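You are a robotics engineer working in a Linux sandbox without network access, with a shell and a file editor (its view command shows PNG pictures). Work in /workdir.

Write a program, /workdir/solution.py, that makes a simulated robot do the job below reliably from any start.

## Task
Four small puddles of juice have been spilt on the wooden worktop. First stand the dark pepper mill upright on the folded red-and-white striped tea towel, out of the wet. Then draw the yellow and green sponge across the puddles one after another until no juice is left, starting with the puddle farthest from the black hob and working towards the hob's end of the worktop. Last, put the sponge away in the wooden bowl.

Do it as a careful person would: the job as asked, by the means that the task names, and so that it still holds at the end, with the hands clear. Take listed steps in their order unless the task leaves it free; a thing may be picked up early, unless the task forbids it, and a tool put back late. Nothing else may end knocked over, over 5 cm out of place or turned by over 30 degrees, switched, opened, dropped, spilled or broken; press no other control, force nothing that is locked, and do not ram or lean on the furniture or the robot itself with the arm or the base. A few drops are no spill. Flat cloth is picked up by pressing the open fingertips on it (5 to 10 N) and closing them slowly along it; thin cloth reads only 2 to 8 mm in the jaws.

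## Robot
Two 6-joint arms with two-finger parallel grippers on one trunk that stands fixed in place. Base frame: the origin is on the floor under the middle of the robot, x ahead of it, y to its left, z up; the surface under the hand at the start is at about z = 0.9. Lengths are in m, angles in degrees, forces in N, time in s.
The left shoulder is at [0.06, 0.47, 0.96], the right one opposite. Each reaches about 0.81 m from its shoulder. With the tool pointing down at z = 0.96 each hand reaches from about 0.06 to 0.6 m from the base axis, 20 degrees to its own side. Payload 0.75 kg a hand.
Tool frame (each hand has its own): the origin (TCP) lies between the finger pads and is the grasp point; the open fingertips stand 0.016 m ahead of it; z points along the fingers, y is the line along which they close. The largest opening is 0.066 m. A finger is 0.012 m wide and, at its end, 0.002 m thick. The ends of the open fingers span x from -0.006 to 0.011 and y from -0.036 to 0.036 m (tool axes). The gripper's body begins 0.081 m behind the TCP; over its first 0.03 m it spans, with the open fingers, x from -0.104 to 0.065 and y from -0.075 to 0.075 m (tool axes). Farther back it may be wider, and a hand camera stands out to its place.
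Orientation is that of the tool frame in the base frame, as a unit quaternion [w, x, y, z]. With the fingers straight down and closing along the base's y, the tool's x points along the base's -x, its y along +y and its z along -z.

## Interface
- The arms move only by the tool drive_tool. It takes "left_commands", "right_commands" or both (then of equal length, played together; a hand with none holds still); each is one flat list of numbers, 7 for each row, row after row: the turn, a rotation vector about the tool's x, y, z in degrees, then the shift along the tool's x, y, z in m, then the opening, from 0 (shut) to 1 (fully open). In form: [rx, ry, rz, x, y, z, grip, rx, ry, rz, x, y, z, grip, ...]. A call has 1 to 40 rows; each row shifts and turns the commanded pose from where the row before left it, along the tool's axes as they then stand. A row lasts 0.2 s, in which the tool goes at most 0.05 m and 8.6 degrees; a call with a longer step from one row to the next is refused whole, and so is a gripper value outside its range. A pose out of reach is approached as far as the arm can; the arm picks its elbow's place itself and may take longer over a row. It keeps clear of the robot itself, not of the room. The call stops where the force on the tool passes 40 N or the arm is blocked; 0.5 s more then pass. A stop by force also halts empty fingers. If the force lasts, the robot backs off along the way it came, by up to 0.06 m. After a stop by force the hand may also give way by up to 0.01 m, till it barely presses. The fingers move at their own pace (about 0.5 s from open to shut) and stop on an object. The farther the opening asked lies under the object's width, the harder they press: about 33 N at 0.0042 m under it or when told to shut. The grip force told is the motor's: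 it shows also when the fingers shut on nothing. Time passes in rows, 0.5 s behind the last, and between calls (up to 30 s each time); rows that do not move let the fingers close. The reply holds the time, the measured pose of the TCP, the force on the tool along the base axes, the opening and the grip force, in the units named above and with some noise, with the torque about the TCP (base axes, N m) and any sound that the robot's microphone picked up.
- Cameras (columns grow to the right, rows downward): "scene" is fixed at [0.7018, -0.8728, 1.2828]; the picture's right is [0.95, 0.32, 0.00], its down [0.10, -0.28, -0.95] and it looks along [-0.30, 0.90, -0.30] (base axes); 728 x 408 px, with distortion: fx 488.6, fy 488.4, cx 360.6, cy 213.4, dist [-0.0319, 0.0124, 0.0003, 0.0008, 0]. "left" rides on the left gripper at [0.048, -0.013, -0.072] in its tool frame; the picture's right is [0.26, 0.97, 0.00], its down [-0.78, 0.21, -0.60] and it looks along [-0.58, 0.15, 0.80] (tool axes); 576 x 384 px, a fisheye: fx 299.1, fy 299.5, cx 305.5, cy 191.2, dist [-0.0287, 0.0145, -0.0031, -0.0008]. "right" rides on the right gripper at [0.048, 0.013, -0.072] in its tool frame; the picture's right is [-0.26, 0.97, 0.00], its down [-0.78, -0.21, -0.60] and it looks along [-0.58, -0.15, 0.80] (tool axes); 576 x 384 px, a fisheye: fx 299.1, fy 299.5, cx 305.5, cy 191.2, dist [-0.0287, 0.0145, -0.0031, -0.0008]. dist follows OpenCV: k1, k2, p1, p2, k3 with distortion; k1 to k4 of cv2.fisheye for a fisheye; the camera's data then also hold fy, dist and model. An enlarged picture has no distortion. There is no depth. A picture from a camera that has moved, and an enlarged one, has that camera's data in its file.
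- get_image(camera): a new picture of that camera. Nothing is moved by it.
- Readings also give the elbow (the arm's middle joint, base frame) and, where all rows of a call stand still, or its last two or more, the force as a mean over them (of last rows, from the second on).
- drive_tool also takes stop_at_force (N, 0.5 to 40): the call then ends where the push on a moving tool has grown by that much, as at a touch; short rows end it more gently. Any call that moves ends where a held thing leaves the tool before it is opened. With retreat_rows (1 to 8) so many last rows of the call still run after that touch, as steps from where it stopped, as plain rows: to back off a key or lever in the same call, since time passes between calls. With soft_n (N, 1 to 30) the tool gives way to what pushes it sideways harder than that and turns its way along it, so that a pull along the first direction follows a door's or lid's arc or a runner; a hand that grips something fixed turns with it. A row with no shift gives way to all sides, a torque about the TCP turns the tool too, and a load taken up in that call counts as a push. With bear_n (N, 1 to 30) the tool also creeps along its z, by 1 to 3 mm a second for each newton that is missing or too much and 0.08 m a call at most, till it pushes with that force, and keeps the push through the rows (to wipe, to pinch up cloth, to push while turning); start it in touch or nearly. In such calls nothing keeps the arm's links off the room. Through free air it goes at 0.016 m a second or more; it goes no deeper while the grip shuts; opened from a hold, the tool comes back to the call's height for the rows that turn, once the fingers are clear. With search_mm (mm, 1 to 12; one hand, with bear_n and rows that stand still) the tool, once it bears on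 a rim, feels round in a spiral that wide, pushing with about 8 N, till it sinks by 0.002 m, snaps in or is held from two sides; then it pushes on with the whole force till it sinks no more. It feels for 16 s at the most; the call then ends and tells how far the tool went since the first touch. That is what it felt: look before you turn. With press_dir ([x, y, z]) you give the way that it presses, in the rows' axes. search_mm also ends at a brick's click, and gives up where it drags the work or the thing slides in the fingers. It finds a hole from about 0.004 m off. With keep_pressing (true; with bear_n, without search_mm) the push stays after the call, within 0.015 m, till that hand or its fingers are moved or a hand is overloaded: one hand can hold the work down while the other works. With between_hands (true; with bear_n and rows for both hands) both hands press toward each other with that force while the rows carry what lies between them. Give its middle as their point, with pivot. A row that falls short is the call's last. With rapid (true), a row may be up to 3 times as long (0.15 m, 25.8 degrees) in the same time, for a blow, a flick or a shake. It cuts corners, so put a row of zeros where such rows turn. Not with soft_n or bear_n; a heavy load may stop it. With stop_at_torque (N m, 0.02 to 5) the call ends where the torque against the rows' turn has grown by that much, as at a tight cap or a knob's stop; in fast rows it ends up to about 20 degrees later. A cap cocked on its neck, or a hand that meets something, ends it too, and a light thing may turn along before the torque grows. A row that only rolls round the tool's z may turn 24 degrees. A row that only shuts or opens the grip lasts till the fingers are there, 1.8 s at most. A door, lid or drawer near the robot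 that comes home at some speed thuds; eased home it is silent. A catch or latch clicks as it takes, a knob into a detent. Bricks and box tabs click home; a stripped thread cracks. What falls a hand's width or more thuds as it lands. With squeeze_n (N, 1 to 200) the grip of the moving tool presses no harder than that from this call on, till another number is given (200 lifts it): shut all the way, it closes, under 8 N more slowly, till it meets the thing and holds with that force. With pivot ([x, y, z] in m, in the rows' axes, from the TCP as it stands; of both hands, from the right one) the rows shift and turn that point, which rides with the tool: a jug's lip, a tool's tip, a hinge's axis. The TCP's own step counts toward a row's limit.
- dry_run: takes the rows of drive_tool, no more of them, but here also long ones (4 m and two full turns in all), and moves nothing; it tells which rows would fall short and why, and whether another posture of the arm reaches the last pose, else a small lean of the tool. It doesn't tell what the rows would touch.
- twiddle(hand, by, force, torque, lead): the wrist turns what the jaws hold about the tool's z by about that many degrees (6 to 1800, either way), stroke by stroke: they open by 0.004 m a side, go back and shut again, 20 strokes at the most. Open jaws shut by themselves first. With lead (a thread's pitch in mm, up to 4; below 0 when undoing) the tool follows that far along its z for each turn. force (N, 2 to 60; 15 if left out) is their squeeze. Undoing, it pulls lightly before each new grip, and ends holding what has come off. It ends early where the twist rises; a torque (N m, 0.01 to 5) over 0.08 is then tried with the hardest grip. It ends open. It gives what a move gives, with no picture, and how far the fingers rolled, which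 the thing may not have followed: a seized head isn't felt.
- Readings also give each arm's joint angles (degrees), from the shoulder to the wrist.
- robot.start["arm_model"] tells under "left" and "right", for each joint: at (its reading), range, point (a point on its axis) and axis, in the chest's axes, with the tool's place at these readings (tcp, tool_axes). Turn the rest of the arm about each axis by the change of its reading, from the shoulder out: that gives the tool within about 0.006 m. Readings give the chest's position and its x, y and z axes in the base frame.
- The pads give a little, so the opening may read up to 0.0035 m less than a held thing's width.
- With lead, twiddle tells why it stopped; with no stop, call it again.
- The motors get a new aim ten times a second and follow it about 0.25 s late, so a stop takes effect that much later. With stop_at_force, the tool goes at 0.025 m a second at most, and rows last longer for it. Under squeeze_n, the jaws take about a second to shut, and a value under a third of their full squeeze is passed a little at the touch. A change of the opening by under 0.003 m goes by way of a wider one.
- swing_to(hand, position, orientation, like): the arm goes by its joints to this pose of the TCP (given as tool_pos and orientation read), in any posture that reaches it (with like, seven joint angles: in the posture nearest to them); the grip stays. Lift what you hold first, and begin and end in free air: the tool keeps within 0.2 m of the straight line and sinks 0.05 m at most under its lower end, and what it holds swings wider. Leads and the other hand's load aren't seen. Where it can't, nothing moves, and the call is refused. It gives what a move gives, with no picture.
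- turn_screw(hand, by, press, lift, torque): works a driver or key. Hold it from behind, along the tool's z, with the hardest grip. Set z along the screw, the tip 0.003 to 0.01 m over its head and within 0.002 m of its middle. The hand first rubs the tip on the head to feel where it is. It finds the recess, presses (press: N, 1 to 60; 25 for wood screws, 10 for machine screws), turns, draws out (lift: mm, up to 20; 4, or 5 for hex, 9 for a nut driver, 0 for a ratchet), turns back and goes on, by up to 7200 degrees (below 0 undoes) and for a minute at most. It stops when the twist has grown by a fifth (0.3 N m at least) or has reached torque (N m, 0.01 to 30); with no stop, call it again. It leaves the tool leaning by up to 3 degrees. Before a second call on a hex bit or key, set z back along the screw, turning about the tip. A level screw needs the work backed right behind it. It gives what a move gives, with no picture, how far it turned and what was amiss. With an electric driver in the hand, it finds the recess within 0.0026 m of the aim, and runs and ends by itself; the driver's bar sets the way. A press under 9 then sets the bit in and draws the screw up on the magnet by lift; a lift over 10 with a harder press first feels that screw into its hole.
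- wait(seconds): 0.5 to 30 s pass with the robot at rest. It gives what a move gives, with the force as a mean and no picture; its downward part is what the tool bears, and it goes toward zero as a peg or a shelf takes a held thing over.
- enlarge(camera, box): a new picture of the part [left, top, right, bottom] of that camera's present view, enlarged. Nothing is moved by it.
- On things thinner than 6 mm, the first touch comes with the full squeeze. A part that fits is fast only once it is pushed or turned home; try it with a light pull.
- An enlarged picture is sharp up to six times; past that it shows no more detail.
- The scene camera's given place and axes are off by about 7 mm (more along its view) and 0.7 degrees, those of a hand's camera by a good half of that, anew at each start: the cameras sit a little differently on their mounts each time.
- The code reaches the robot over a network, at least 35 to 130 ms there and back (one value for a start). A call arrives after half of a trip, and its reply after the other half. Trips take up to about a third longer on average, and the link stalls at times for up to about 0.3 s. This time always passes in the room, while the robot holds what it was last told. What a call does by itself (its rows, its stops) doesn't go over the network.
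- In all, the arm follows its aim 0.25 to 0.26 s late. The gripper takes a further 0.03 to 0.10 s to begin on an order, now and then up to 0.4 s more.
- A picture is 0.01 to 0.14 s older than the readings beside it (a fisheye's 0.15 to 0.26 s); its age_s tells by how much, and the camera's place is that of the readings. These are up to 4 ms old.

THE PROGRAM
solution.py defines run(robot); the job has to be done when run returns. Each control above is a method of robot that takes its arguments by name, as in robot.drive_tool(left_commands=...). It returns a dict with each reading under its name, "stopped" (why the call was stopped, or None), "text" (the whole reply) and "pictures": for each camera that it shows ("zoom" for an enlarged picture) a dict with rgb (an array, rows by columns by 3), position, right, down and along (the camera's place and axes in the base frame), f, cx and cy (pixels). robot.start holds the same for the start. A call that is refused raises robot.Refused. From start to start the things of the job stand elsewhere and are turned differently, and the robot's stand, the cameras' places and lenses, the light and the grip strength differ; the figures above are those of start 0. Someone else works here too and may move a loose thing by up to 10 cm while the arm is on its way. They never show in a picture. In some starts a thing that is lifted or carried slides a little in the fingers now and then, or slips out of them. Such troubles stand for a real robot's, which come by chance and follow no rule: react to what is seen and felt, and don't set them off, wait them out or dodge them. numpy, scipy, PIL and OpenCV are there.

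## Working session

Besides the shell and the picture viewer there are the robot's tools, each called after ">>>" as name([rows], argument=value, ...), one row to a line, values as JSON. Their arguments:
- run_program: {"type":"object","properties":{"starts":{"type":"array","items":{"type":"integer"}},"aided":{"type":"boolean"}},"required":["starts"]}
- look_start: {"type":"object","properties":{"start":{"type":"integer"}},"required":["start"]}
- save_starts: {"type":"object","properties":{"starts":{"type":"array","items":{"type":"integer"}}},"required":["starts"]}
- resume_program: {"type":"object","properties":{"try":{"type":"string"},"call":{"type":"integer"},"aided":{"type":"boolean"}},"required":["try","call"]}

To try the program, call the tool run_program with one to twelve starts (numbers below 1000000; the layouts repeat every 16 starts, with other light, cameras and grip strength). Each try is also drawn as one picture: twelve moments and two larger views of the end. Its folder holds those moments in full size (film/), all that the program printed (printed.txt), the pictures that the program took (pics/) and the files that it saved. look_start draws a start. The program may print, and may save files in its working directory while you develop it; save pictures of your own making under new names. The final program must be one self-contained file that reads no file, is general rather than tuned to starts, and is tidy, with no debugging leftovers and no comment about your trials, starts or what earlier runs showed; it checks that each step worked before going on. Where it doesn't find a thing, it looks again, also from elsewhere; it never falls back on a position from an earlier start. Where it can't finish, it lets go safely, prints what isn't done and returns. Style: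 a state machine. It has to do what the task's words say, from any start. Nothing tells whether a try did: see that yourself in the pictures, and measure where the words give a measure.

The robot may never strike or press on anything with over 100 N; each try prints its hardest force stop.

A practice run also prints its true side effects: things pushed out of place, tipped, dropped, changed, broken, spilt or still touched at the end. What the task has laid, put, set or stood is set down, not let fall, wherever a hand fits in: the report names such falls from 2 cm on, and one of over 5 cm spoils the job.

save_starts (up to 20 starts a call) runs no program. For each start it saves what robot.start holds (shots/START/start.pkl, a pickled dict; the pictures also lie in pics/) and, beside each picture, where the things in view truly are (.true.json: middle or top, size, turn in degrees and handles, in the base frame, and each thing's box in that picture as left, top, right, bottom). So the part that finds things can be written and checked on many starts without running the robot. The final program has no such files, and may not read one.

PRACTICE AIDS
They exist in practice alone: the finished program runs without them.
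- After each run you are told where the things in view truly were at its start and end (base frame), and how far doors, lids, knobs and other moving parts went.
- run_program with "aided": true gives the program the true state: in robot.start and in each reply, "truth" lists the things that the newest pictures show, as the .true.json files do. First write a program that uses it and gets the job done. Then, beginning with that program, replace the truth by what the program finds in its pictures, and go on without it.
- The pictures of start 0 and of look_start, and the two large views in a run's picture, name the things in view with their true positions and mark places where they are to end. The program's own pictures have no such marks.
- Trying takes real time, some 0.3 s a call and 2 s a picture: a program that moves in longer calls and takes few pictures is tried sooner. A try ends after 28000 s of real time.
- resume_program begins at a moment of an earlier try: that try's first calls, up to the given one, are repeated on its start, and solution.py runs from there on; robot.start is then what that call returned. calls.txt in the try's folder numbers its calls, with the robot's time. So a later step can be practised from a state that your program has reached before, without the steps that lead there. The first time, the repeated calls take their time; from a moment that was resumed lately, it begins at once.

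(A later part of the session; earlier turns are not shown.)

>>> run_program(starts=[512008,512009,512010,512011,512012,512013,512014,512015])

```text
start 512008: the program ran to its end; ended at 254 s after 166 calls; force stops 0; side effects: none; picture: runs/067_start512008/film.png
truly, at the start (base frame, m): pepper mill middle [0.582, 0.122, 0.937], turned -40.0 degrees; folded tea towel middle [0.401, 0.2, 0.908], turned 118.0 degrees; sponge middle [0.622, -0.183, 0.916]; wooden bowl middle [0.575, -0.37, 0.931], turned -173.0 degrees
truly, at the end (base frame, m): pepper mill middle [0.399, 0.197, 0.954], turned -45.0 degrees; folded tea towel middle [0.401, 0.2, 0.908], turned 118.0 degrees; sponge middle [0.572, -0.371, 0.937]; wooden bowl middle [0.575, -0.37, 0.931], turned -173.0 degrees; head of the pepper mill middle [0.399, 0.197, 1.021], turned to -0.0 degrees (shut 0.0, open 360.0); top of the pepper mill middle [0.399, 0.197, 0.989], turned -45.0 degrees; kitchen scale tare button middle [0.534, -0.675, 0.919], slid to -0.0 (shut 0.0, open 0.002)
truly, parts that move: head of the pepper mill turns from 0 (shut) to 360 (open) degrees: 0 at the start, 0 to 0 on the way, -0 at the end; kitchen scale tare button slides from 0 (shut) to 2 (open) mm: -0 at the start, -0 to -0 on the way, -0 at the end; right double base unit door turns from 0 (shut) to 108 (open) degrees: 0 at the start, 0 to 0 on the way, 0 at the end
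Done.

start 512009: the program ran to its end; ended at 254 s after 174 calls; force stops 0; side effects: none; picture: runs/067_start512009/film.png
truly, at the start (base frame, m): pepper mill middle [0.582, 0.122, 0.937], turned -40.0 degrees; folded tea towel middle [0.409, 0.296, 0.908], turned 23.0 degrees; sponge middle [0.563, -0.11, 0.916]; wooden bowl middle [0.471, -0.399, 0.931], turned -3.0 degrees
truly, at the end (base frame, m): pepper mill middle [0.411, 0.289, 0.954], turned -34.0 degrees; folded tea towel middle [0.409, 0.296, 0.908], turned 23.0 degrees; sponge middle [0.473, -0.4, 0.937]; wooden bowl middle [0.471, -0.399, 0.931], turned -3.0 degrees; head of the pepper mill middle [0.411, 0.289, 1.021], turned to 0.0 degrees (shut 0.0, open 360.0); kitchen scale tare button middle [0.534, -0.675, 0.919], slid to -0.0 (shut 0.0, open 0.002)
truly, parts that move: head of the pepper mill turns from 0 (shut) to 360 (open) degrees: 0 at the start, 0 to 0 on the way, 0 at the end; kitchen scale tare button slides from 0 (shut) to 2 (open) mm: -0 at the start, -0 to -0 on the way, -0 at the end; right double base unit door turns from 0 (shut) to 108 (open) degrees: 0 at the start, 0 to 0 on the way, 0 at the end
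Done.

start 512010: the program ran to its end; ended at 241 s after 168 calls; force stops 0; side effects: none; picture: runs/067_start512010/film.png
truly, at the start (base frame, m): pepper mill middle [0.582, 0.222, 0.937], turned -40.0 degrees; folded tea towel middle [0.335, 0.4, 0.908], turned -99.0 degrees; sponge middle [0.541, -0.086, 0.916]; wooden bowl middle [0.489, -0.314, 0.931], turned 101.0 degrees
truly, at the end (base frame, m): pepper mill middle [0.343, 0.4, 0.954], turned -28.0 degrees; folded tea towel middle [0.335, 0.4, 0.908], turned -99.0 degrees; sponge middle [0.488, -0.316, 0.937]; wooden bowl middle [0.489, -0.314, 0.931], turned 101.0 degrees; head of the pepper mill middle [0.343, 0.4, 1.021], turned to -0.0 degrees (shut 0.0, open 360.0); kitchen scale tare button middle [0.534, -0.575, 0.919], slid to -0.0 (shut 0.0, open 0.002); kitchen scale middle [0.62, -0.52, 0.909], turned -90.0 degrees; ramekin middle [0.57, -0.71, 0.923], turned -90.0 degrees
truly, parts that move: head of the pepper mill turns from 0 (shut) to 360 (open) degrees: 0 at the start, 0 to 0 on the way, -0 at the end; kitchen scale tare button slides from 0 (shut) to 2 (open) mm: -0 at the start, -0 to -0 on the way, -0 at the end; right double base unit door turns from 0 (shut) to 108 (open) degrees: 0 at the start, 0 to 0 on the way, 0 at the end
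Done.

start 512011: the program ran to its end; ended at 233 s after 165 calls; force stops 0; side effects: none; picture: runs/067_start512011/film.png
truly, at the start (base frame, m): pepper mill middle [0.582, 0.272, 0.937], turned -40.0 degrees; folded tea towel middle [0.357, 0.408, 0.908], turned -158.0 degrees; sponge middle [0.618, 0.003, 0.916]; wooden bowl middle [0.584, -0.244, 0.931], turned -89.0 degrees; head of the pepper mill middle [0.582, 0.272, 1.004], turned to 0.0 degrees (shut 0.0, open 360.0); tied bunch of rosemary middle [0.659, 0.323, 1.055], turned -89.0 degrees; faceted glass middle [0.672, 0.313, 0.948], turned -40.0 degrees
truly, at the end (base frame, m): pepper mill middle [0.363, 0.403, 0.954], turned -31.0 degrees; folded tea towel middle [0.357, 0.408, 0.908], turned -158.0 degrees; sponge middle [0.584, -0.245, 0.937]; wooden bowl middle [0.586, -0.243, 0.931], turned -88.0 degrees; head of the pepper mill middle [0.363, 0.403, 1.021], turned to 0.0 degrees (shut 0.0, open 360.0); kitchen scale tare button middle [0.534, -0.525, 0.919], slid to -0.0 (shut 0.0, open 0.002); ramekin middle [0.57, -0.66, 0.923], turned -90.0 degrees; kitchen scale middle [0.62, -0.47, 0.909], turned -90.0 degrees
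truly, parts that move: head of the pepper mill turns from 0 (shut) to 360 (open) degrees: 0 at the start, 0 to 0 on the way, 0 at the end; kitchen scale tare button slides from 0 (shut) to 2 (open) mm: -0 at the start, -0 to -0 on the way, -0 at the end; right double base unit door turns from 0 (shut) to 108 (open) degrees: 0 at the start, 0 to 0 on the way, 0 at the end
Done.

start 512012: the program ran to its end; ended at 259 s after 172 calls; force stops 0; side effects: none; picture: runs/067_start512012/film.png
truly, at the start (base frame, m): pepper mill middle [0.582, 0.222, 0.937], turned -40.0 degrees; folded tea towel middle [0.38, 0.301, 0.908], turned 75.0 degrees; sponge middle [0.63, 0.003, 0.916]; wooden bowl middle [0.564, -0.306, 0.931], turned -41.0 degrees
truly, at the end (base frame, m): pepper mill middle [0.387, 0.3, 0.954], turned -42.0 degrees; folded tea towel middle [0.38, 0.301, 0.908], turned 75.0 degrees; sponge middle [0.564, -0.307, 0.937]; wooden bowl middle [0.564, -0.306, 0.931], turned -41.0 degrees; head of the pepper mill middle [0.387, 0.3, 1.021], turned to -0.0 degrees (shut 0.0, open 360.0); kitchen scale tare button middle [0.534, -0.575, 0.919], slid to -0.0 (shut 0.0, open 0.002); ramekin middle [0.57, -0.71, 0.923], turned -90.0 degrees; kitchen scale middle [0.62, -0.52, 0.909], turned -90.0 degrees
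truly, parts that move: kitchen scale tare button slides from 0 (shut) to 2 (open) mm: -0 at the start, -0 to -0 on the way, -0 at the end; head of the pepper mill turns from 0 (shut) to 360 (open) degrees: 0 at the start, 0 to 0 on the way, -0 at the end; right double base unit door turns from 0 (shut) to 108 (open) degrees: 0 at the start, 0 to 0 on the way, 0 at the end
Done.

start 512013: the program ran to its end; ended at 267 s after 176 calls; force stops 0; side effects: none; picture: runs/067_start512013/film.png
truly, at the start (base frame, m): pepper mill middle [0.632, 0.272, 0.937], turned -40.0 degrees; folded tea towel middle [0.385, 0.37, 0.908], turned -49.0 degrees; sponge middle [0.617, 0.036, 0.916]; wooden bowl middle [0.635, -0.222, 0.931], turned -81.0 degrees
truly, at the end (base frame, m): pepper mill middle [0.386, 0.367, 0.954], turned -38.0 degrees; folded tea towel middle [0.385, 0.37, 0.908], turned -49.0 degrees; sponge middle [0.629, -0.225, 0.94]; wooden bowl middle [0.635, -0.222, 0.931], turned -81.0 degrees; head of the pepper mill middle [0.386, 0.367, 1.021], turned to 0.0 degrees (shut 0.0, open 360.0); kitchen scale tare button middle [0.584, -0.525, 0.919], slid to -0.0 (shut 0.0, open 0.002)
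truly, parts that move: kitchen scale tare button slides from 0 (shut) to 2 (open) mm: -0 at the start, -0 to -0 on the way, -0 at the end; head of the pepper mill turns from 0 (shut) to 360 (open) degrees: 0 at the start, 0 to 0 on the way, 0 at the end; right double base unit door turns from 0 (shut) to 108 (open) degrees: 0 at the start, 0 to 0 on the way, 0 at the end
Done.

start 512014: the program ran to its end; ended at 232 s after 167 calls; force stops 0; side effects: none; picture: runs/067_start512014/film.png
truly, at the start (base frame, m): pepper mill middle [0.582, 0.122, 0.937], turned -40.0 degrees; folded tea towel middle [0.369, 0.316, 0.908], turned -127.0 degrees; sponge middle [0.592, -0.08, 0.916]; wooden bowl middle [0.576, -0.303, 0.931], turned -13.0 degrees; head of the pepper mill middle [0.582, 0.122, 1.004], turned to 0.0 degrees (shut 0.0, open 360.0); top of the pepper mill middle [0.582, 0.122, 0.972], turned -40.0 degrees
truly, at the end (base frame, m): pepper mill middle [0.373, 0.316, 0.954], turned -33.0 degrees; folded tea towel middle [0.369, 0.316, 0.908], turned -127.0 degrees; sponge middle [0.578, -0.304, 0.937]; wooden bowl middle [0.576, -0.303, 0.931], turned -13.0 degrees; head of the pepper mill middle [0.373, 0.316, 1.021], turned to 0.0 degrees (shut 0.0, open 360.0); kitchen scale tare button middle [0.534, -0.675, 0.919], slid to -0.0 (shut 0.0, open 0.002)
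truly, parts that move: head of the pepper mill turns from 0 (shut) to 360 (open) degrees: 0 at the start, 0 to 0 on the way, 0 at the end; kitchen scale tare button slides from 0 (shut) to 2 (open) mm: -0 at the start, -0 to -0 on the way, -0 at the end; right double base unit door turns from 0 (shut) to 108 (open) degrees: 0 at the start, 0 to 0 on the way, 0 at the end
Done.

start 512015: the program ran to its end; ended at 232 s after 161 calls; force stops 0; side effects: none; picture: runs/067_start512015/film.png
truly, at the start (base frame, m): pepper mill middle [0.582, 0.122, 0.937], turned -40.0 degrees; folded tea towel middle [0.395, 0.262, 0.908], turned 123.0 degrees; sponge middle [0.571, -0.17, 0.916]; wooden bowl middle [0.485, -0.428, 0.931], turned 175.0 degrees; head of the pepper mill middle [0.582, 0.122, 1.004], turned to 0.0 degrees (shut 0.0, open 360.0); top of the pepper mill middle [0.582, 0.122, 0.972], turned -40.0 degrees; tied bunch of rosemary middle [0.659, 0.173, 1.055], turned -89.0 degrees
truly, at the end (base frame, m): pepper mill middle [0.395, 0.26, 0.954], turned -40.0 degrees; folded tea towel middle [0.395, 0.262, 0.908], turned 123.0 degrees; sponge middle [0.486, -0.429, 0.937]; wooden bowl middle [0.485, -0.428, 0.931], turned 175.0 degrees; head of the pepper mill middle [0.395, 0.26, 1.021], turned to -0.0 degrees (shut 0.0, open 360.0); kitchen scale tare button middle [0.534, -0.675, 0.919], slid to -0.0 (shut 0.0, open 0.002)
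truly, parts that move: head of the pepper mill turns from 0 (shut) to 360 (open) degrees: 0 at the start, 0 to 0 on the way, -0 at the end; kitchen scale tare button slides from 0 (shut) to 2 (open) mm: -0 at the start, -0 to -0 on the way, -0 at the end; right double base unit door turns from 0 (shut) to 108 (open) degrees: 0 at the start, 0 to 0 on the way, 0 at the end
Done.
```

>>> run_program(starts=[640000,640001,640002,640003,640004,640005,640006,640007])

```text
start 640000: the program ran to its end; ended at 240 s after 163 calls; force stops 0; side effects: none; picture: runs/068_start640000/film.png
truly, at the start (base frame, m): pepper mill middle [0.632, 0.222, 0.937], turned -40.0 degrees; folded tea towel middle [0.445, 0.328, 0.908], turned -1.0 degrees; sponge middle [0.632, -0.012, 0.916]; wooden bowl middle [0.581, -0.324, 0.931], turned -74.0 degrees
truly, at the end (base frame, m): pepper mill middle [0.452, 0.325, 0.954], turned -37.0 degrees; folded tea towel middle [0.445, 0.328, 0.908], turned -1.0 degrees; sponge middle [0.578, -0.325, 0.937]; wooden bowl middle [0.581, -0.324, 0.931], turned -74.0 degrees; head of the pepper mill middle [0.452, 0.325, 1.021], turned to 0.0 degrees (shut 0.0, open 360.0); kitchen scale tare button middle [0.584, -0.575, 0.919], slid to -0.0 (shut 0.0, open 0.002)
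truly, parts that move: kitchen scale tare button slides from 0 (shut) to 2 (open) mm: -0 at the start, -0 to -0 on the way, -0 at the end; head of the pepper mill turns from 0 (shut) to 360 (open) degrees: 0 at the start, 0 to 0 on the way, 0 at the end; right double base unit door turns from 0 (shut) to 108 (open) degrees: 0 at the start, 0 to 0 on the way, 0 at the end
Done.

start 640001: the program ran to its end; ended at 236 s after 162 calls; force stops 0; side effects: none; picture: runs/068_start640001/film.png
truly, at the start (base frame, m): pepper mill middle [0.632, 0.172, 0.937], turned -40.0 degrees; folded tea towel middle [0.466, 0.298, 0.908], turned -144.0 degrees; sponge middle [0.607, -0.064, 0.916]; wooden bowl middle [0.625, -0.279, 0.931], turned 102.0 degrees
truly, at the end (base frame, m): pepper mill middle [0.473, 0.295, 0.954], turned -36.0 degrees; folded tea towel middle [0.466, 0.298, 0.908], turned -144.0 degrees; sponge middle [0.611, -0.287, 0.947]; wooden bowl middle [0.627, -0.279, 0.931], turned 104.0 degrees; head of the pepper mill middle [0.473, 0.295, 1.021], turned to 0.0 degrees (shut 0.0, open 360.0); kitchen scale tare button middle [0.584, -0.625, 0.919], slid to -0.0 (shut 0.0, open 0.002)
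truly, parts that move: head of the pepper mill turns from 0 (shut) to 360 (open) degrees: 0 at the start, 0 to 0 on the way, 0 at the end; kitchen scale tare button slides from 0 (shut) to 2 (open) mm: -0 at the start, -0 to -0 on the way, -0 at the end; right double base unit door turns from 0 (shut) to 108 (open) degrees: 0 at the start, 0 to 0 on the way, 0 at the end; top drawer slides from 0 (shut) to 495 (open) mm: 0 at the start, 0 to 0 on the way, 0 at the end
Done.

start 640002: the program ran to its end; ended at 286 s after 190 calls; force stops 0; side effects: none; picture: runs/068_start640002/film.png
truly, at the start (base frame, m): pepper mill middle [0.582, 0.272, 0.937], turned -40.0 degrees; folded tea towel middle [0.314, 0.436, 0.908], turned 119.0 degrees; sponge middle [0.534, 0.118, 0.916]; wooden bowl middle [0.508, -0.27, 0.931], turned 150.0 degrees; kitchen scale tare button middle [0.534, -0.525, 0.919], slid to -0.0 (shut 0.0, open 0.002); kitchen scale middle [0.62, -0.47, 0.909], turned -90.0 degrees; ramekin middle [0.57, -0.66, 0.923], turned -90.0 degrees
truly, at the end (base frame, m): pepper mill middle [0.319, 0.438, 0.954], turned -25.0 degrees; folded tea towel middle [0.314, 0.436, 0.908], turned 119.0 degrees; sponge middle [0.504, -0.272, 0.938]; wooden bowl middle [0.508, -0.27, 0.931], turned 150.0 degrees; head of the pepper mill middle [0.319, 0.438, 1.021], turned to 0.0 degrees (shut 0.0, open 360.0); kitchen scale tare button middle [0.534, -0.525, 0.919], slid to -0.0 (shut 0.0, open 0.002); ramekin middle [0.57, -0.66, 0.923], turned -90.0 degrees; kitchen scale middle [0.62, -0.47, 0.909], turned -90.0 degrees
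truly, parts that move: kitchen scale tare button slides from 0 (shut) to 2 (open) mm: -0 at the start, -0 to -0 on the way, -0 at the end; head of the pepper mill turns from 0 (shut) to 360 (open) degrees: 0 at the start, 0 to 0 on the way, 0 at the end; right double base unit door turns from 0 (shut) to 108 (open) degrees: 0 at the start, 0 to 0 on the way, 0 at the end
Done.

start 640003: the program ran to its end; ended at 261 s after 172 calls; force stops 0; side effects: none; picture: runs/068_start640003/film.png
truly, at the start (base frame, m): pepper mill middle [0.582, 0.122, 0.937], turned -40.0 degrees; folded tea towel middle [0.386, 0.285, 0.908], turned -151.0 degrees; sponge middle [0.581, -0.177, 0.916]; wooden bowl middle [0.566, -0.352, 0.931], turned -99.0 degrees
truly, at the end (base frame, m): pepper mill middle [0.391, 0.281, 0.954], turned -37.0 degrees; folded tea towel middle [0.386, 0.285, 0.908], turned -151.0 degrees; sponge middle [0.568, -0.354, 0.937]; wooden bowl middle [0.566, -0.352, 0.931], turned -99.0 degrees; head of the pepper mill middle [0.391, 0.281, 1.021], turned to 0.0 degrees (shut 0.0, open 360.0); kitchen scale tare button middle [0.534, -0.675, 0.919], slid to -0.0 (shut 0.0, open 0.002)
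truly, parts that move: kitchen scale tare button slides from 0 (shut) to 2 (open) mm: -0 at the start, -0 to -0 on the way, -0 at the end; head of the pepper mill turns from 0 (shut) to 360 (open) degrees: 0 at the start, 0 to 0 on the way, 0 at the end; right double base unit door turns from 0 (shut) to 108 (open) degrees: 0 at the start, 0 to 0 on the way, 0 at the end
Done.

start 640004: the program ran to its end; ended at 260 s after 177 calls; force stops 0; side effects: none; picture: runs/068_start640004/film.png
truly, at the start (base frame, m): pepper mill middle [0.582, 0.272, 0.937], turned -40.0 degrees; folded tea towel middle [0.395, 0.482, 0.908], turned 166.0 degrees; sponge middle [0.596, -0.048, 0.916]; wooden bowl middle [0.572, -0.246, 0.931], turned -86.0 degrees; head of the pepper mill middle [0.582, 0.272, 1.004], turned to 0.0 degrees (shut 0.0, open 360.0); kitchen scale tare button middle [0.534, -0.525, 0.919], slid to -0.0 (shut 0.0, open 0.002); tied bunch of rosemary middle [0.659, 0.323, 1.055], turned -89.0 degrees; kitchen scale middle [0.62, -0.47, 0.909], turned -90.0 degrees; ramekin middle [0.57, -0.66, 0.923], turned -90.0 degrees; faceted glass middle [0.672, 0.313, 0.948], turned -40.0 degrees
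truly, at the end (base frame, m): pepper mill middle [0.397, 0.478, 0.954], turned -18.0 degrees; folded tea towel middle [0.395, 0.482, 0.908], turned 166.0 degrees; sponge middle [0.57, -0.249, 0.937]; wooden bowl middle [0.572, -0.246, 0.931], turned -86.0 degrees; head of the pepper mill middle [0.397, 0.478, 1.021], turned to -0.0 degrees (shut 0.0, open 360.0); kitchen scale tare button middle [0.534, -0.525, 0.919], slid to -0.0 (shut 0.0, open 0.002); ramekin middle [0.57, -0.66, 0.923], turned -90.0 degrees; kitchen scale middle [0.62, -0.47, 0.909], turned -90.0 degrees
truly, parts that move: head of the pepper mill turns from 0 (shut) to 360 (open) degrees: 0 at the start, 0 to 0 on the way, -0 at the end; kitchen scale tare button slides from 0 (shut) to 2 (open) mm: -0 at the start, -0 to -0 on the way, -0 at the end; right double base unit door turns from 0 (shut) to 108 (open) degrees: 0 at the start, 0 to 0 on the way, 0 at the end
Done.

start 640005: the program ran to its end; ended at 234 s after 163 calls; force stops 0; side effects: none; picture: runs/068_start640005/film.png
truly, at the start (base frame, m): pepper mill middle [0.582, 0.222, 0.937], turned -40.0 degrees; folded tea towel middle [0.403, 0.397, 0.908], turned 19.0 degrees; sponge middle [0.551, 0.038, 0.916]; wooden bowl middle [0.509, -0.316, 0.931], turned 138.0 degrees
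truly, at the end (base frame, m): pepper mill middle [0.409, 0.394, 0.954], turned -27.0 degrees; folded tea towel middle [0.403, 0.397, 0.908], turned 19.0 degrees; sponge middle [0.506, -0.317, 0.937]; wooden bowl middle [0.509, -0.316, 0.931], turned 138.0 degrees; head of the pepper mill middle [0.409, 0.394, 1.021], turned to -0.0 degrees (shut 0.0, open 360.0); kitchen scale tare button middle [0.534, -0.575, 0.919], slid to -0.0 (shut 0.0, open 0.002); kitchen scale middle [0.62, -0.52, 0.909], turned -90.0 degrees; ramekin middle [0.57, -0.71, 0.923], turned -90.0 degrees
truly, parts that move: head of the pepper mill turns from 0 (shut) to 360 (open) degrees: 0 at the start, 0 to 0 on the way, -0 at the end; kitchen scale tare button slides from 0 (shut) to 2 (open) mm: -0 at the start, -0 to -0 on the way, -0 at the end; right double base unit door turns from 0 (shut) to 108 (open) degrees: 0 at the start, 0 to 0 on the way, 0 at the end
Done.

start 640006: the program ran to its end; ended at 274 s after 183 calls; force stops 0; side effects: none; picture: runs/068_start640006/film.png
truly, at the start (base frame, m): pepper mill middle [0.632, 0.172, 0.937], turned -40.0 degrees; folded tea towel middle [0.355, 0.323, 0.908], turned -15.0 degrees; sponge middle [0.64, 0.052, 0.916]; wooden bowl middle [0.618, -0.358, 0.931], turned -88.0 degrees
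truly, at the end (base frame, m): pepper mill middle [0.347, 0.322, 0.954], turned -40.0 degrees; folded tea towel middle [0.355, 0.323, 0.908], turned -15.0 degrees; sponge middle [0.619, -0.357, 0.937]; wooden bowl middle [0.618, -0.358, 0.931], turned -88.0 degrees; head of the pepper mill middle [0.347, 0.322, 1.021], turned to -0.0 degrees (shut 0.0, open 360.0); kitchen scale tare button middle [0.584, -0.625, 0.919], slid to -0.0 (shut 0.0, open 0.002)
truly, parts that move: kitchen scale tare button slides from 0 (shut) to 2 (open) mm: -0 at the start, -0 to -0 on the way, -0 at the end; head of the pepper mill turns from 0 (shut) to 360 (open) degrees: 0 at the start, 0 to 0 on the way, -0 at the end; right double base unit door turns from 0 (shut) to 108 (open) degrees: 0 at the start, 0 to 0 on the way, 0 at the end; top drawer slides from 0 (shut) to 495 (open) mm: 0 at the start, 0 to 0 on the way, 0 at the end
Done.

start 640007: the program ran to its end; ended at 258 s after 171 calls; force stops 0; side effects: none; picture: runs/068_start640007/film.png
truly, at the start (base frame, m): pepper mill middle [0.582, 0.222, 0.937], turned -40.0 degrees; folded tea towel middle [0.423, 0.383, 0.908], turned 159.0 degrees; sponge middle [0.577, -0.051, 0.916]; wooden bowl middle [0.585, -0.23, 0.931], turned -90.0 degrees; head of the pepper mill middle [0.582, 0.222, 1.004], turned to 0.0 degrees (shut 0.0, open 360.0); top of the pepper mill middle [0.582, 0.222, 0.972], turned -40.0 degrees
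truly, at the end (base frame, m): pepper mill middle [0.425, 0.38, 0.954], turned -29.0 degrees; folded tea towel middle [0.423, 0.383, 0.908], turned 159.0 degrees; sponge middle [0.582, -0.231, 0.938]; wooden bowl middle [0.585, -0.23, 0.931], turned -90.0 degrees; head of the pepper mill middle [0.425, 0.38, 1.021], turned to 0.0 degrees (shut 0.0, open 360.0); kitchen scale tare button middle [0.534, -0.575, 0.919], slid to -0.0 (shut 0.0, open 0.002); kitchen scale middle [0.62, -0.52, 0.909], turned -90.0 degrees; ramekin middle [0.57, -0.71, 0.923], turned -90.0 degrees
truly, parts that move: head of the pepper mill turns from 0 (shut) to 360 (open) degrees: 0 at the start, 0 to 0 on the way, 0 at the end; kitchen scale tare button slides from 0 (shut) to 2 (open) mm: -0 at the start, -0 to -0 on the way, -0 at the end; right double base unit door turns from 0 (shut) to 108 (open) degrees: 0 at the start, 0 to 0 on the way, 0 at the end
Done.
```

```bash
cd /workdir; cat w/verify.py w/verify2.py; python3 w/verify.py w/a.png runs/067*; python3 w/verify2.py w/b.png runs/067*
```

```text
import sys,glob,json,cv2,numpy as np,os
sys.path.insert(0,'/workdir')
from solution import View,plane
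def load(p):
    d=json.load(open(p[:-4]+'.json')); d['rgb']=cv2.imread(p)[...,::-1]; return View(d)
rows=[]
for run in sys.argv[2:]:
    run=glob.glob('/workdir/runs/'+run+'*')[0]
    pics=sorted(glob.glob(run+'/pics/*.png')); names=[os.path.basename(p) for p in pics]
    after=[p for i,p in enumerate(pics) if p.endswith('scene.png') and i+1<len(pics) and 'zoom' in names[i+1]]
    scenes=[p for p in pics if p.endswith('scene.png')]
    grid=plane((0.44,-0.03),(0.14,0.27),0.0018,0.9)[::-1,::-1]
    tiles=[]
    for p in [scenes[1]]+after[:5]+[scenes[-1]]:
        v=load(p); t=np.clip(v.sample(v.rgb,grid),0,255).astype(np.uint8)[...,::-1].copy()
        cv2.putText(t,run[-3:]+' '+os.path.basename(p)[:3],(2,12),0,0.4,(0,0,0),1); tiles.append(t)
    while len(tiles)<6: tiles.insert(-1,0*tiles[0])
    if len(tiles)>6: print(run,'has',len(after),'checks'); tiles=tiles[:5]+tiles[-1:]
    rows.append(np.hstack(tiles))
cv2.imwrite(sys.argv[1],np.vstack(rows))
import sys,glob,cv2,numpy as np,os
rows=[]
for run in sys.argv[2:]:
    run=glob.glob('/workdir/runs/'+run+'*')[0]
    z=sorted(glob.glob(run+'/pics/*zoom.png'))[::2]
    t=[cv2.resize(cv2.imread(p),(240,160),interpolation=cv2.INTER_AREA) for p in z]
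    for p,i in zip(z,t): cv2.putText(i,run[-3:]+' '+os.path.basename(p)[:3],(2,12),0,0.4,(0,0,0),1)
    if len(t)!=4: print(run,len(t))
    t=(t+[0*t[0]]*4)[:4]
    rows.append(np.hstack(t))
if len(rows)%2: rows.append(0*rows[0])
h=len(rows)//2
cv2.imwrite(sys.argv[1],np.hstack([np.vstack(rows[:h]),np.vstack(rows[h:])]))Traceback (most recent call last):
  File "/workdir/w/verify.py", line 8, in <module>
    run=glob.glob('/workdir/runs/'+run+'*')[0]
        ~~~~~~~~~~~~~~~~~~~~~~~~~~~~~~~~~~~^^^
IndexError: list index out of range
Traceback (most recent call last):
  File "/workdir/w/verify2.py", line 4, in <module>
    run=glob.glob('/workdir/runs/'+run+'*')[0]
        ~~~~~~~~~~~~~~~~~~~~~~~~~~~~~~~~~~~^^^
IndexError: list index out of range
```

```bash
cd /workdir; A=$(ls runs | grep ^067); B=$(ls runs | grep ^068); python3 w/verify.py w/a.png $A; python3 w/verify.py w/a2.png $B; python3 w/verify2.py w/b.png $A $B; python3 -c "
import cv2
for n in 'a','a2','b': print(cv2.imread(f'/workdir/w/{n}.png').shape)"
```

```text
/workdir/runs/067_start512008 has 5 checks
/workdir/runs/068_start640002 has 5 checks
/workdir/runs/067_start512008 5
/workdir/runs/068_start640002 5
(1256, 1806, 3)
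(1256, 1806, 3)
(1280, 1920, 3)
```

View /workdir/w/a.png

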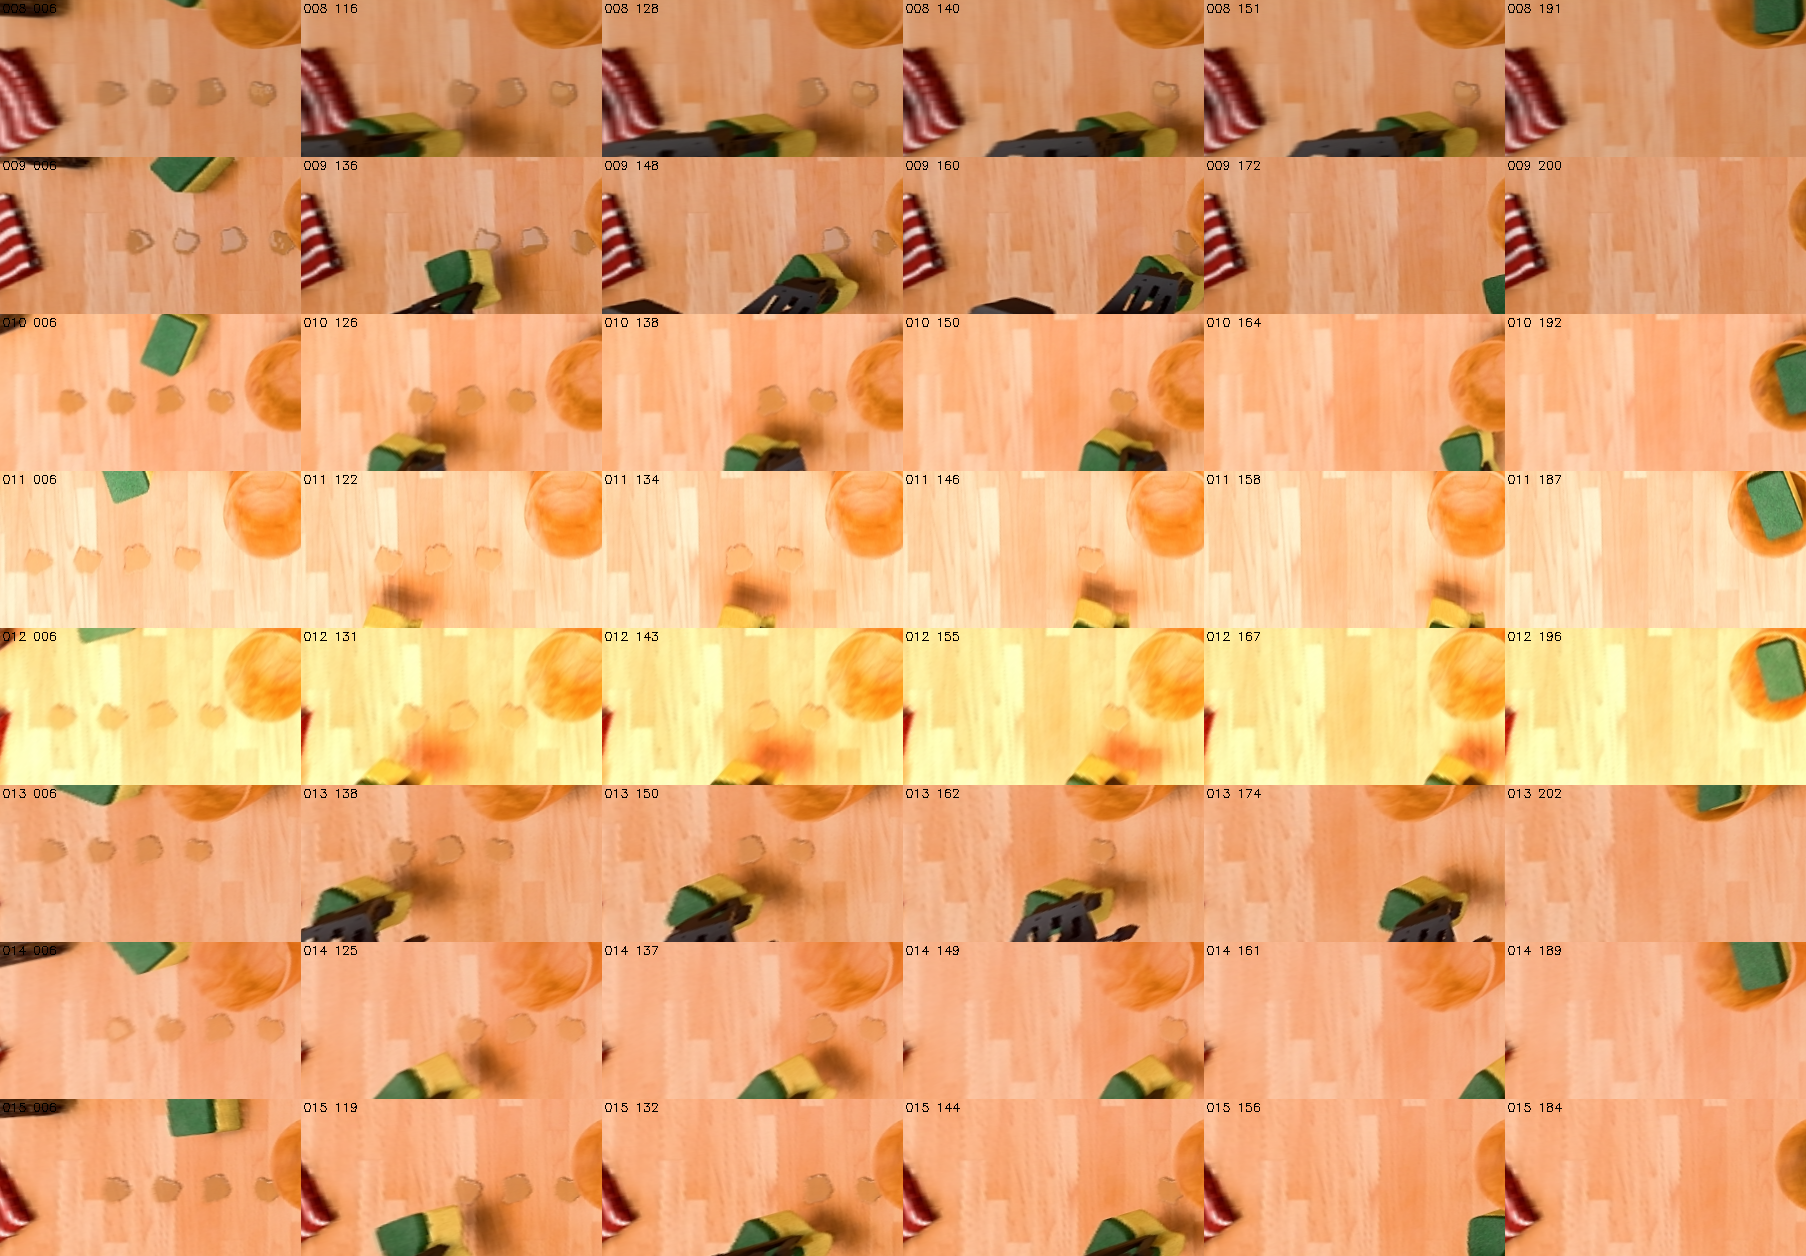

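View /workdir/w/a2.png

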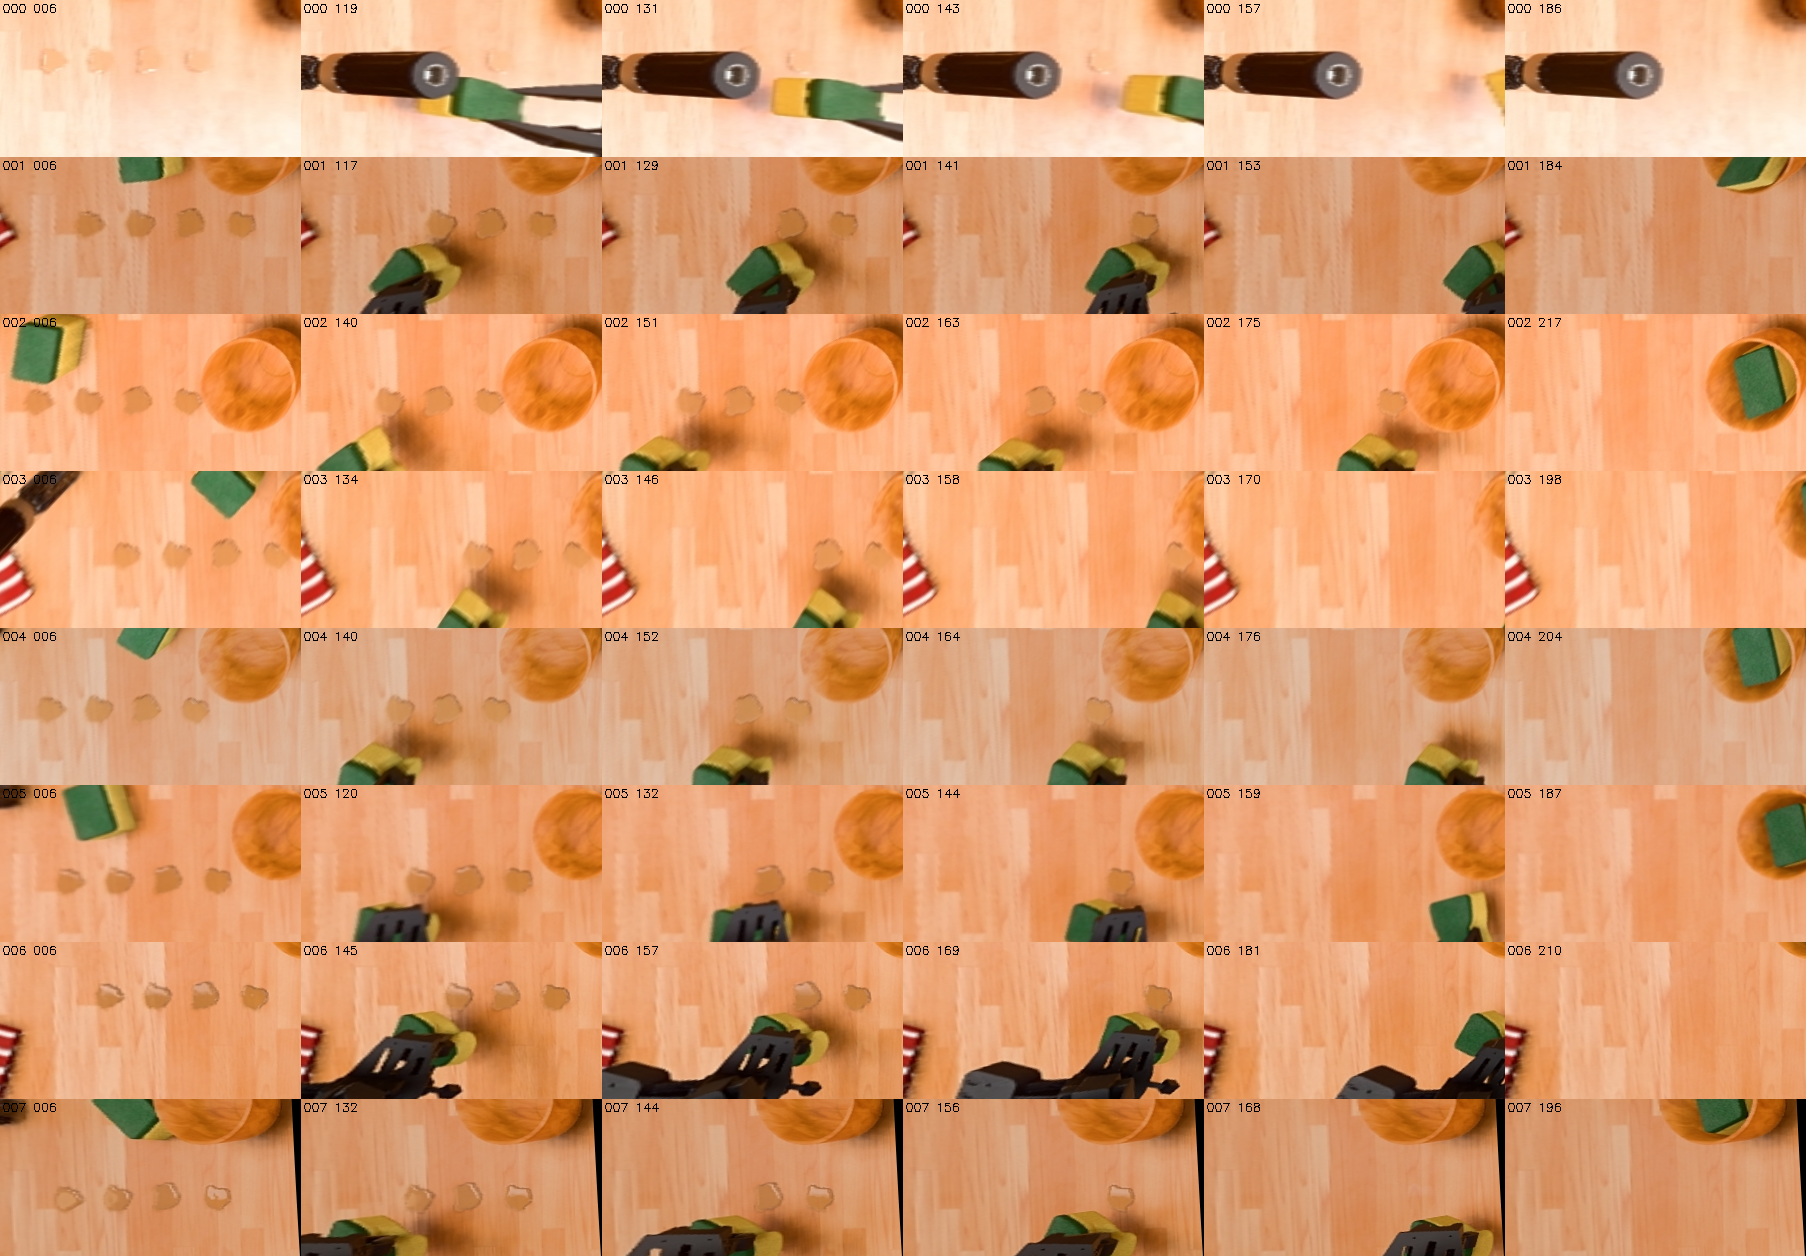

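View /workdir/w/b.png

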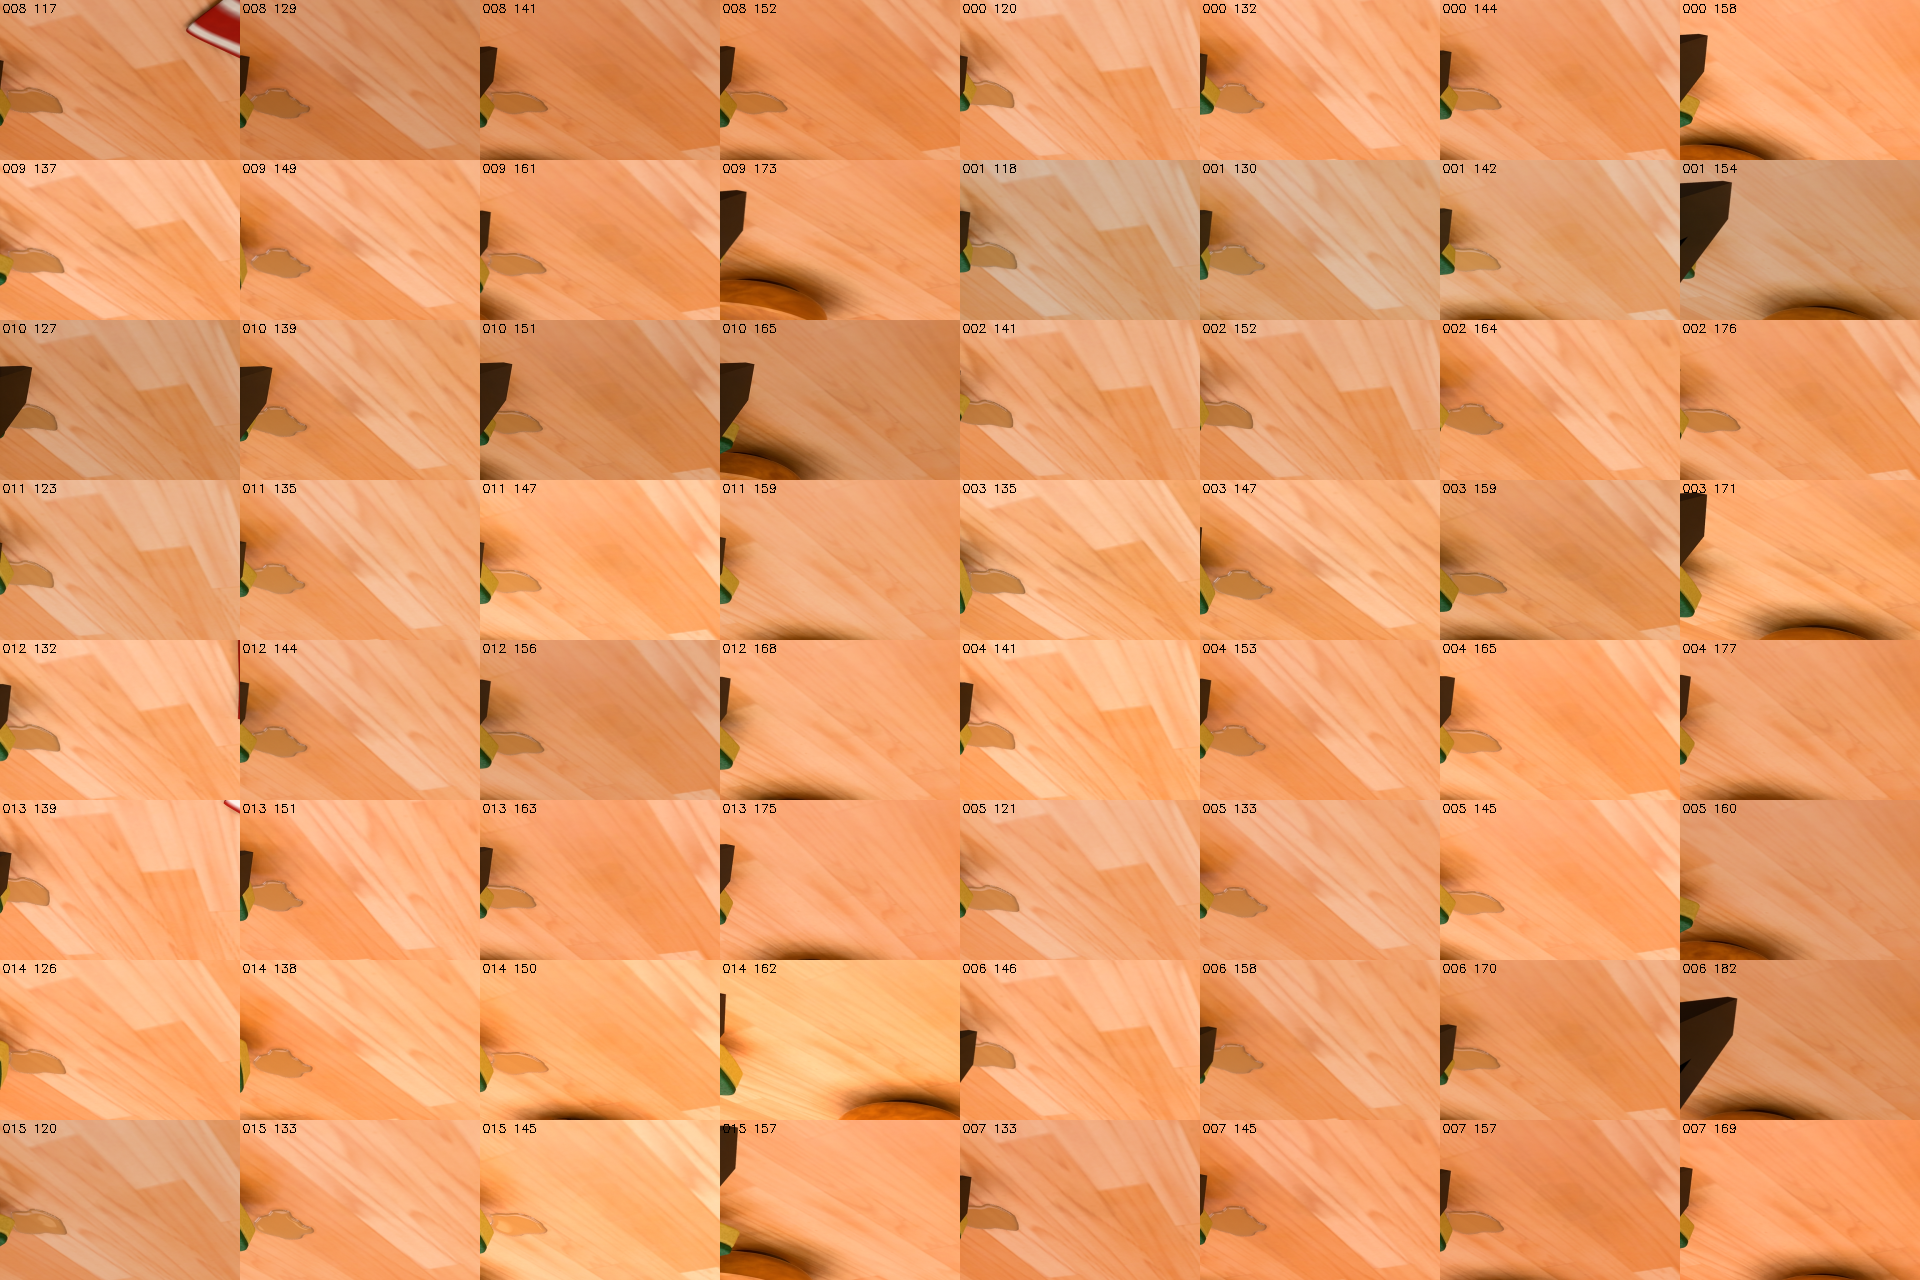

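View /workdir/runs/068_start640001/film.png

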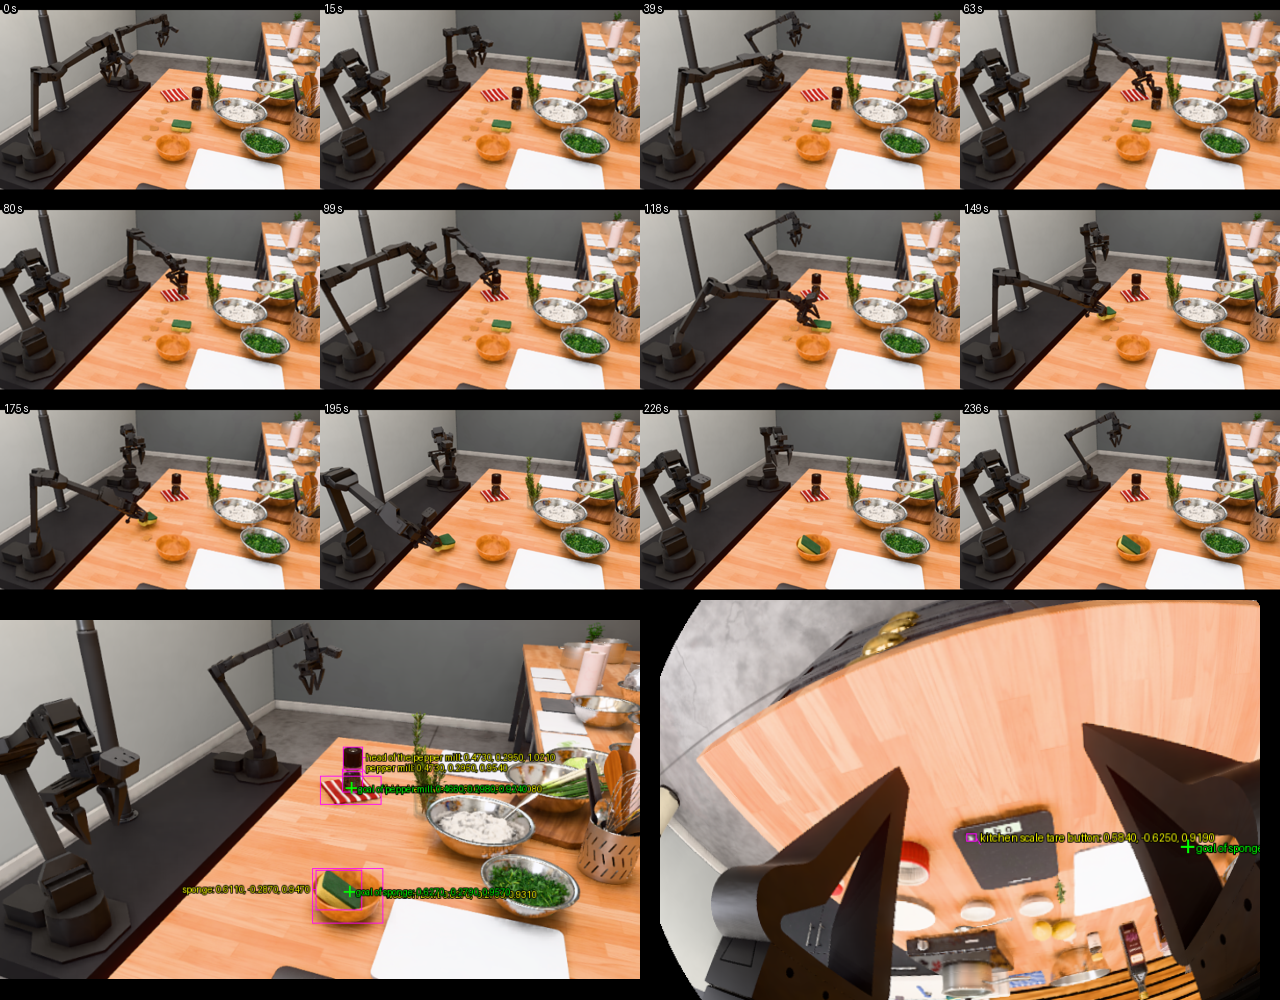

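```bash
cd /workdir; ls runs/068_start640001/pics | grep png | tail -32 | tr '\n' ' '; python3 - <<'EOF'
import glob,cv2,numpy as np
P=sorted(glob.glob('/workdir/runs/068_start640001/pics/*.png'))
P=[p for p in P if int(p.split('/')[-1][:3])>=158 and int(p.split('/')[-1][:3])<=181]
T=[]
for p in P:
    i=cv2.resize(cv2.imread(p),(400,260),interpolation=cv2.INTER_AREA); cv2.putText(i,p.split('/')[-1],(2,14),0,0.5,(255,0,0),1); T.append(i)
while len(T)%5: T.append(0*T[0])
cv2.imwrite('/workdir/w/a.png',np.vstack([np.hstack(T[i:i+5]) for i in range(0,len(T),5)]))
EOF
```

```text
094_right.png 096_right.png 116_left.png 117_scene.png 118_zoom.png 119_zoom.png 128_left.png 129_scene.png 130_zoom.png 131_zoom.png 140_left.png 141_scene.png 142_zoom.png 143_zoom.png 152_left.png 153_scene.png 154_zoom.png 155_zoom.png 157_left.png 158_scene.png 161_left.png 162_scene.png 170_right.png 172_right.png 174_right.png 177_left.png 178_scene.png 179_left.png 180_scene.png 182_left.png 183_right.png 184_scene.png 
```

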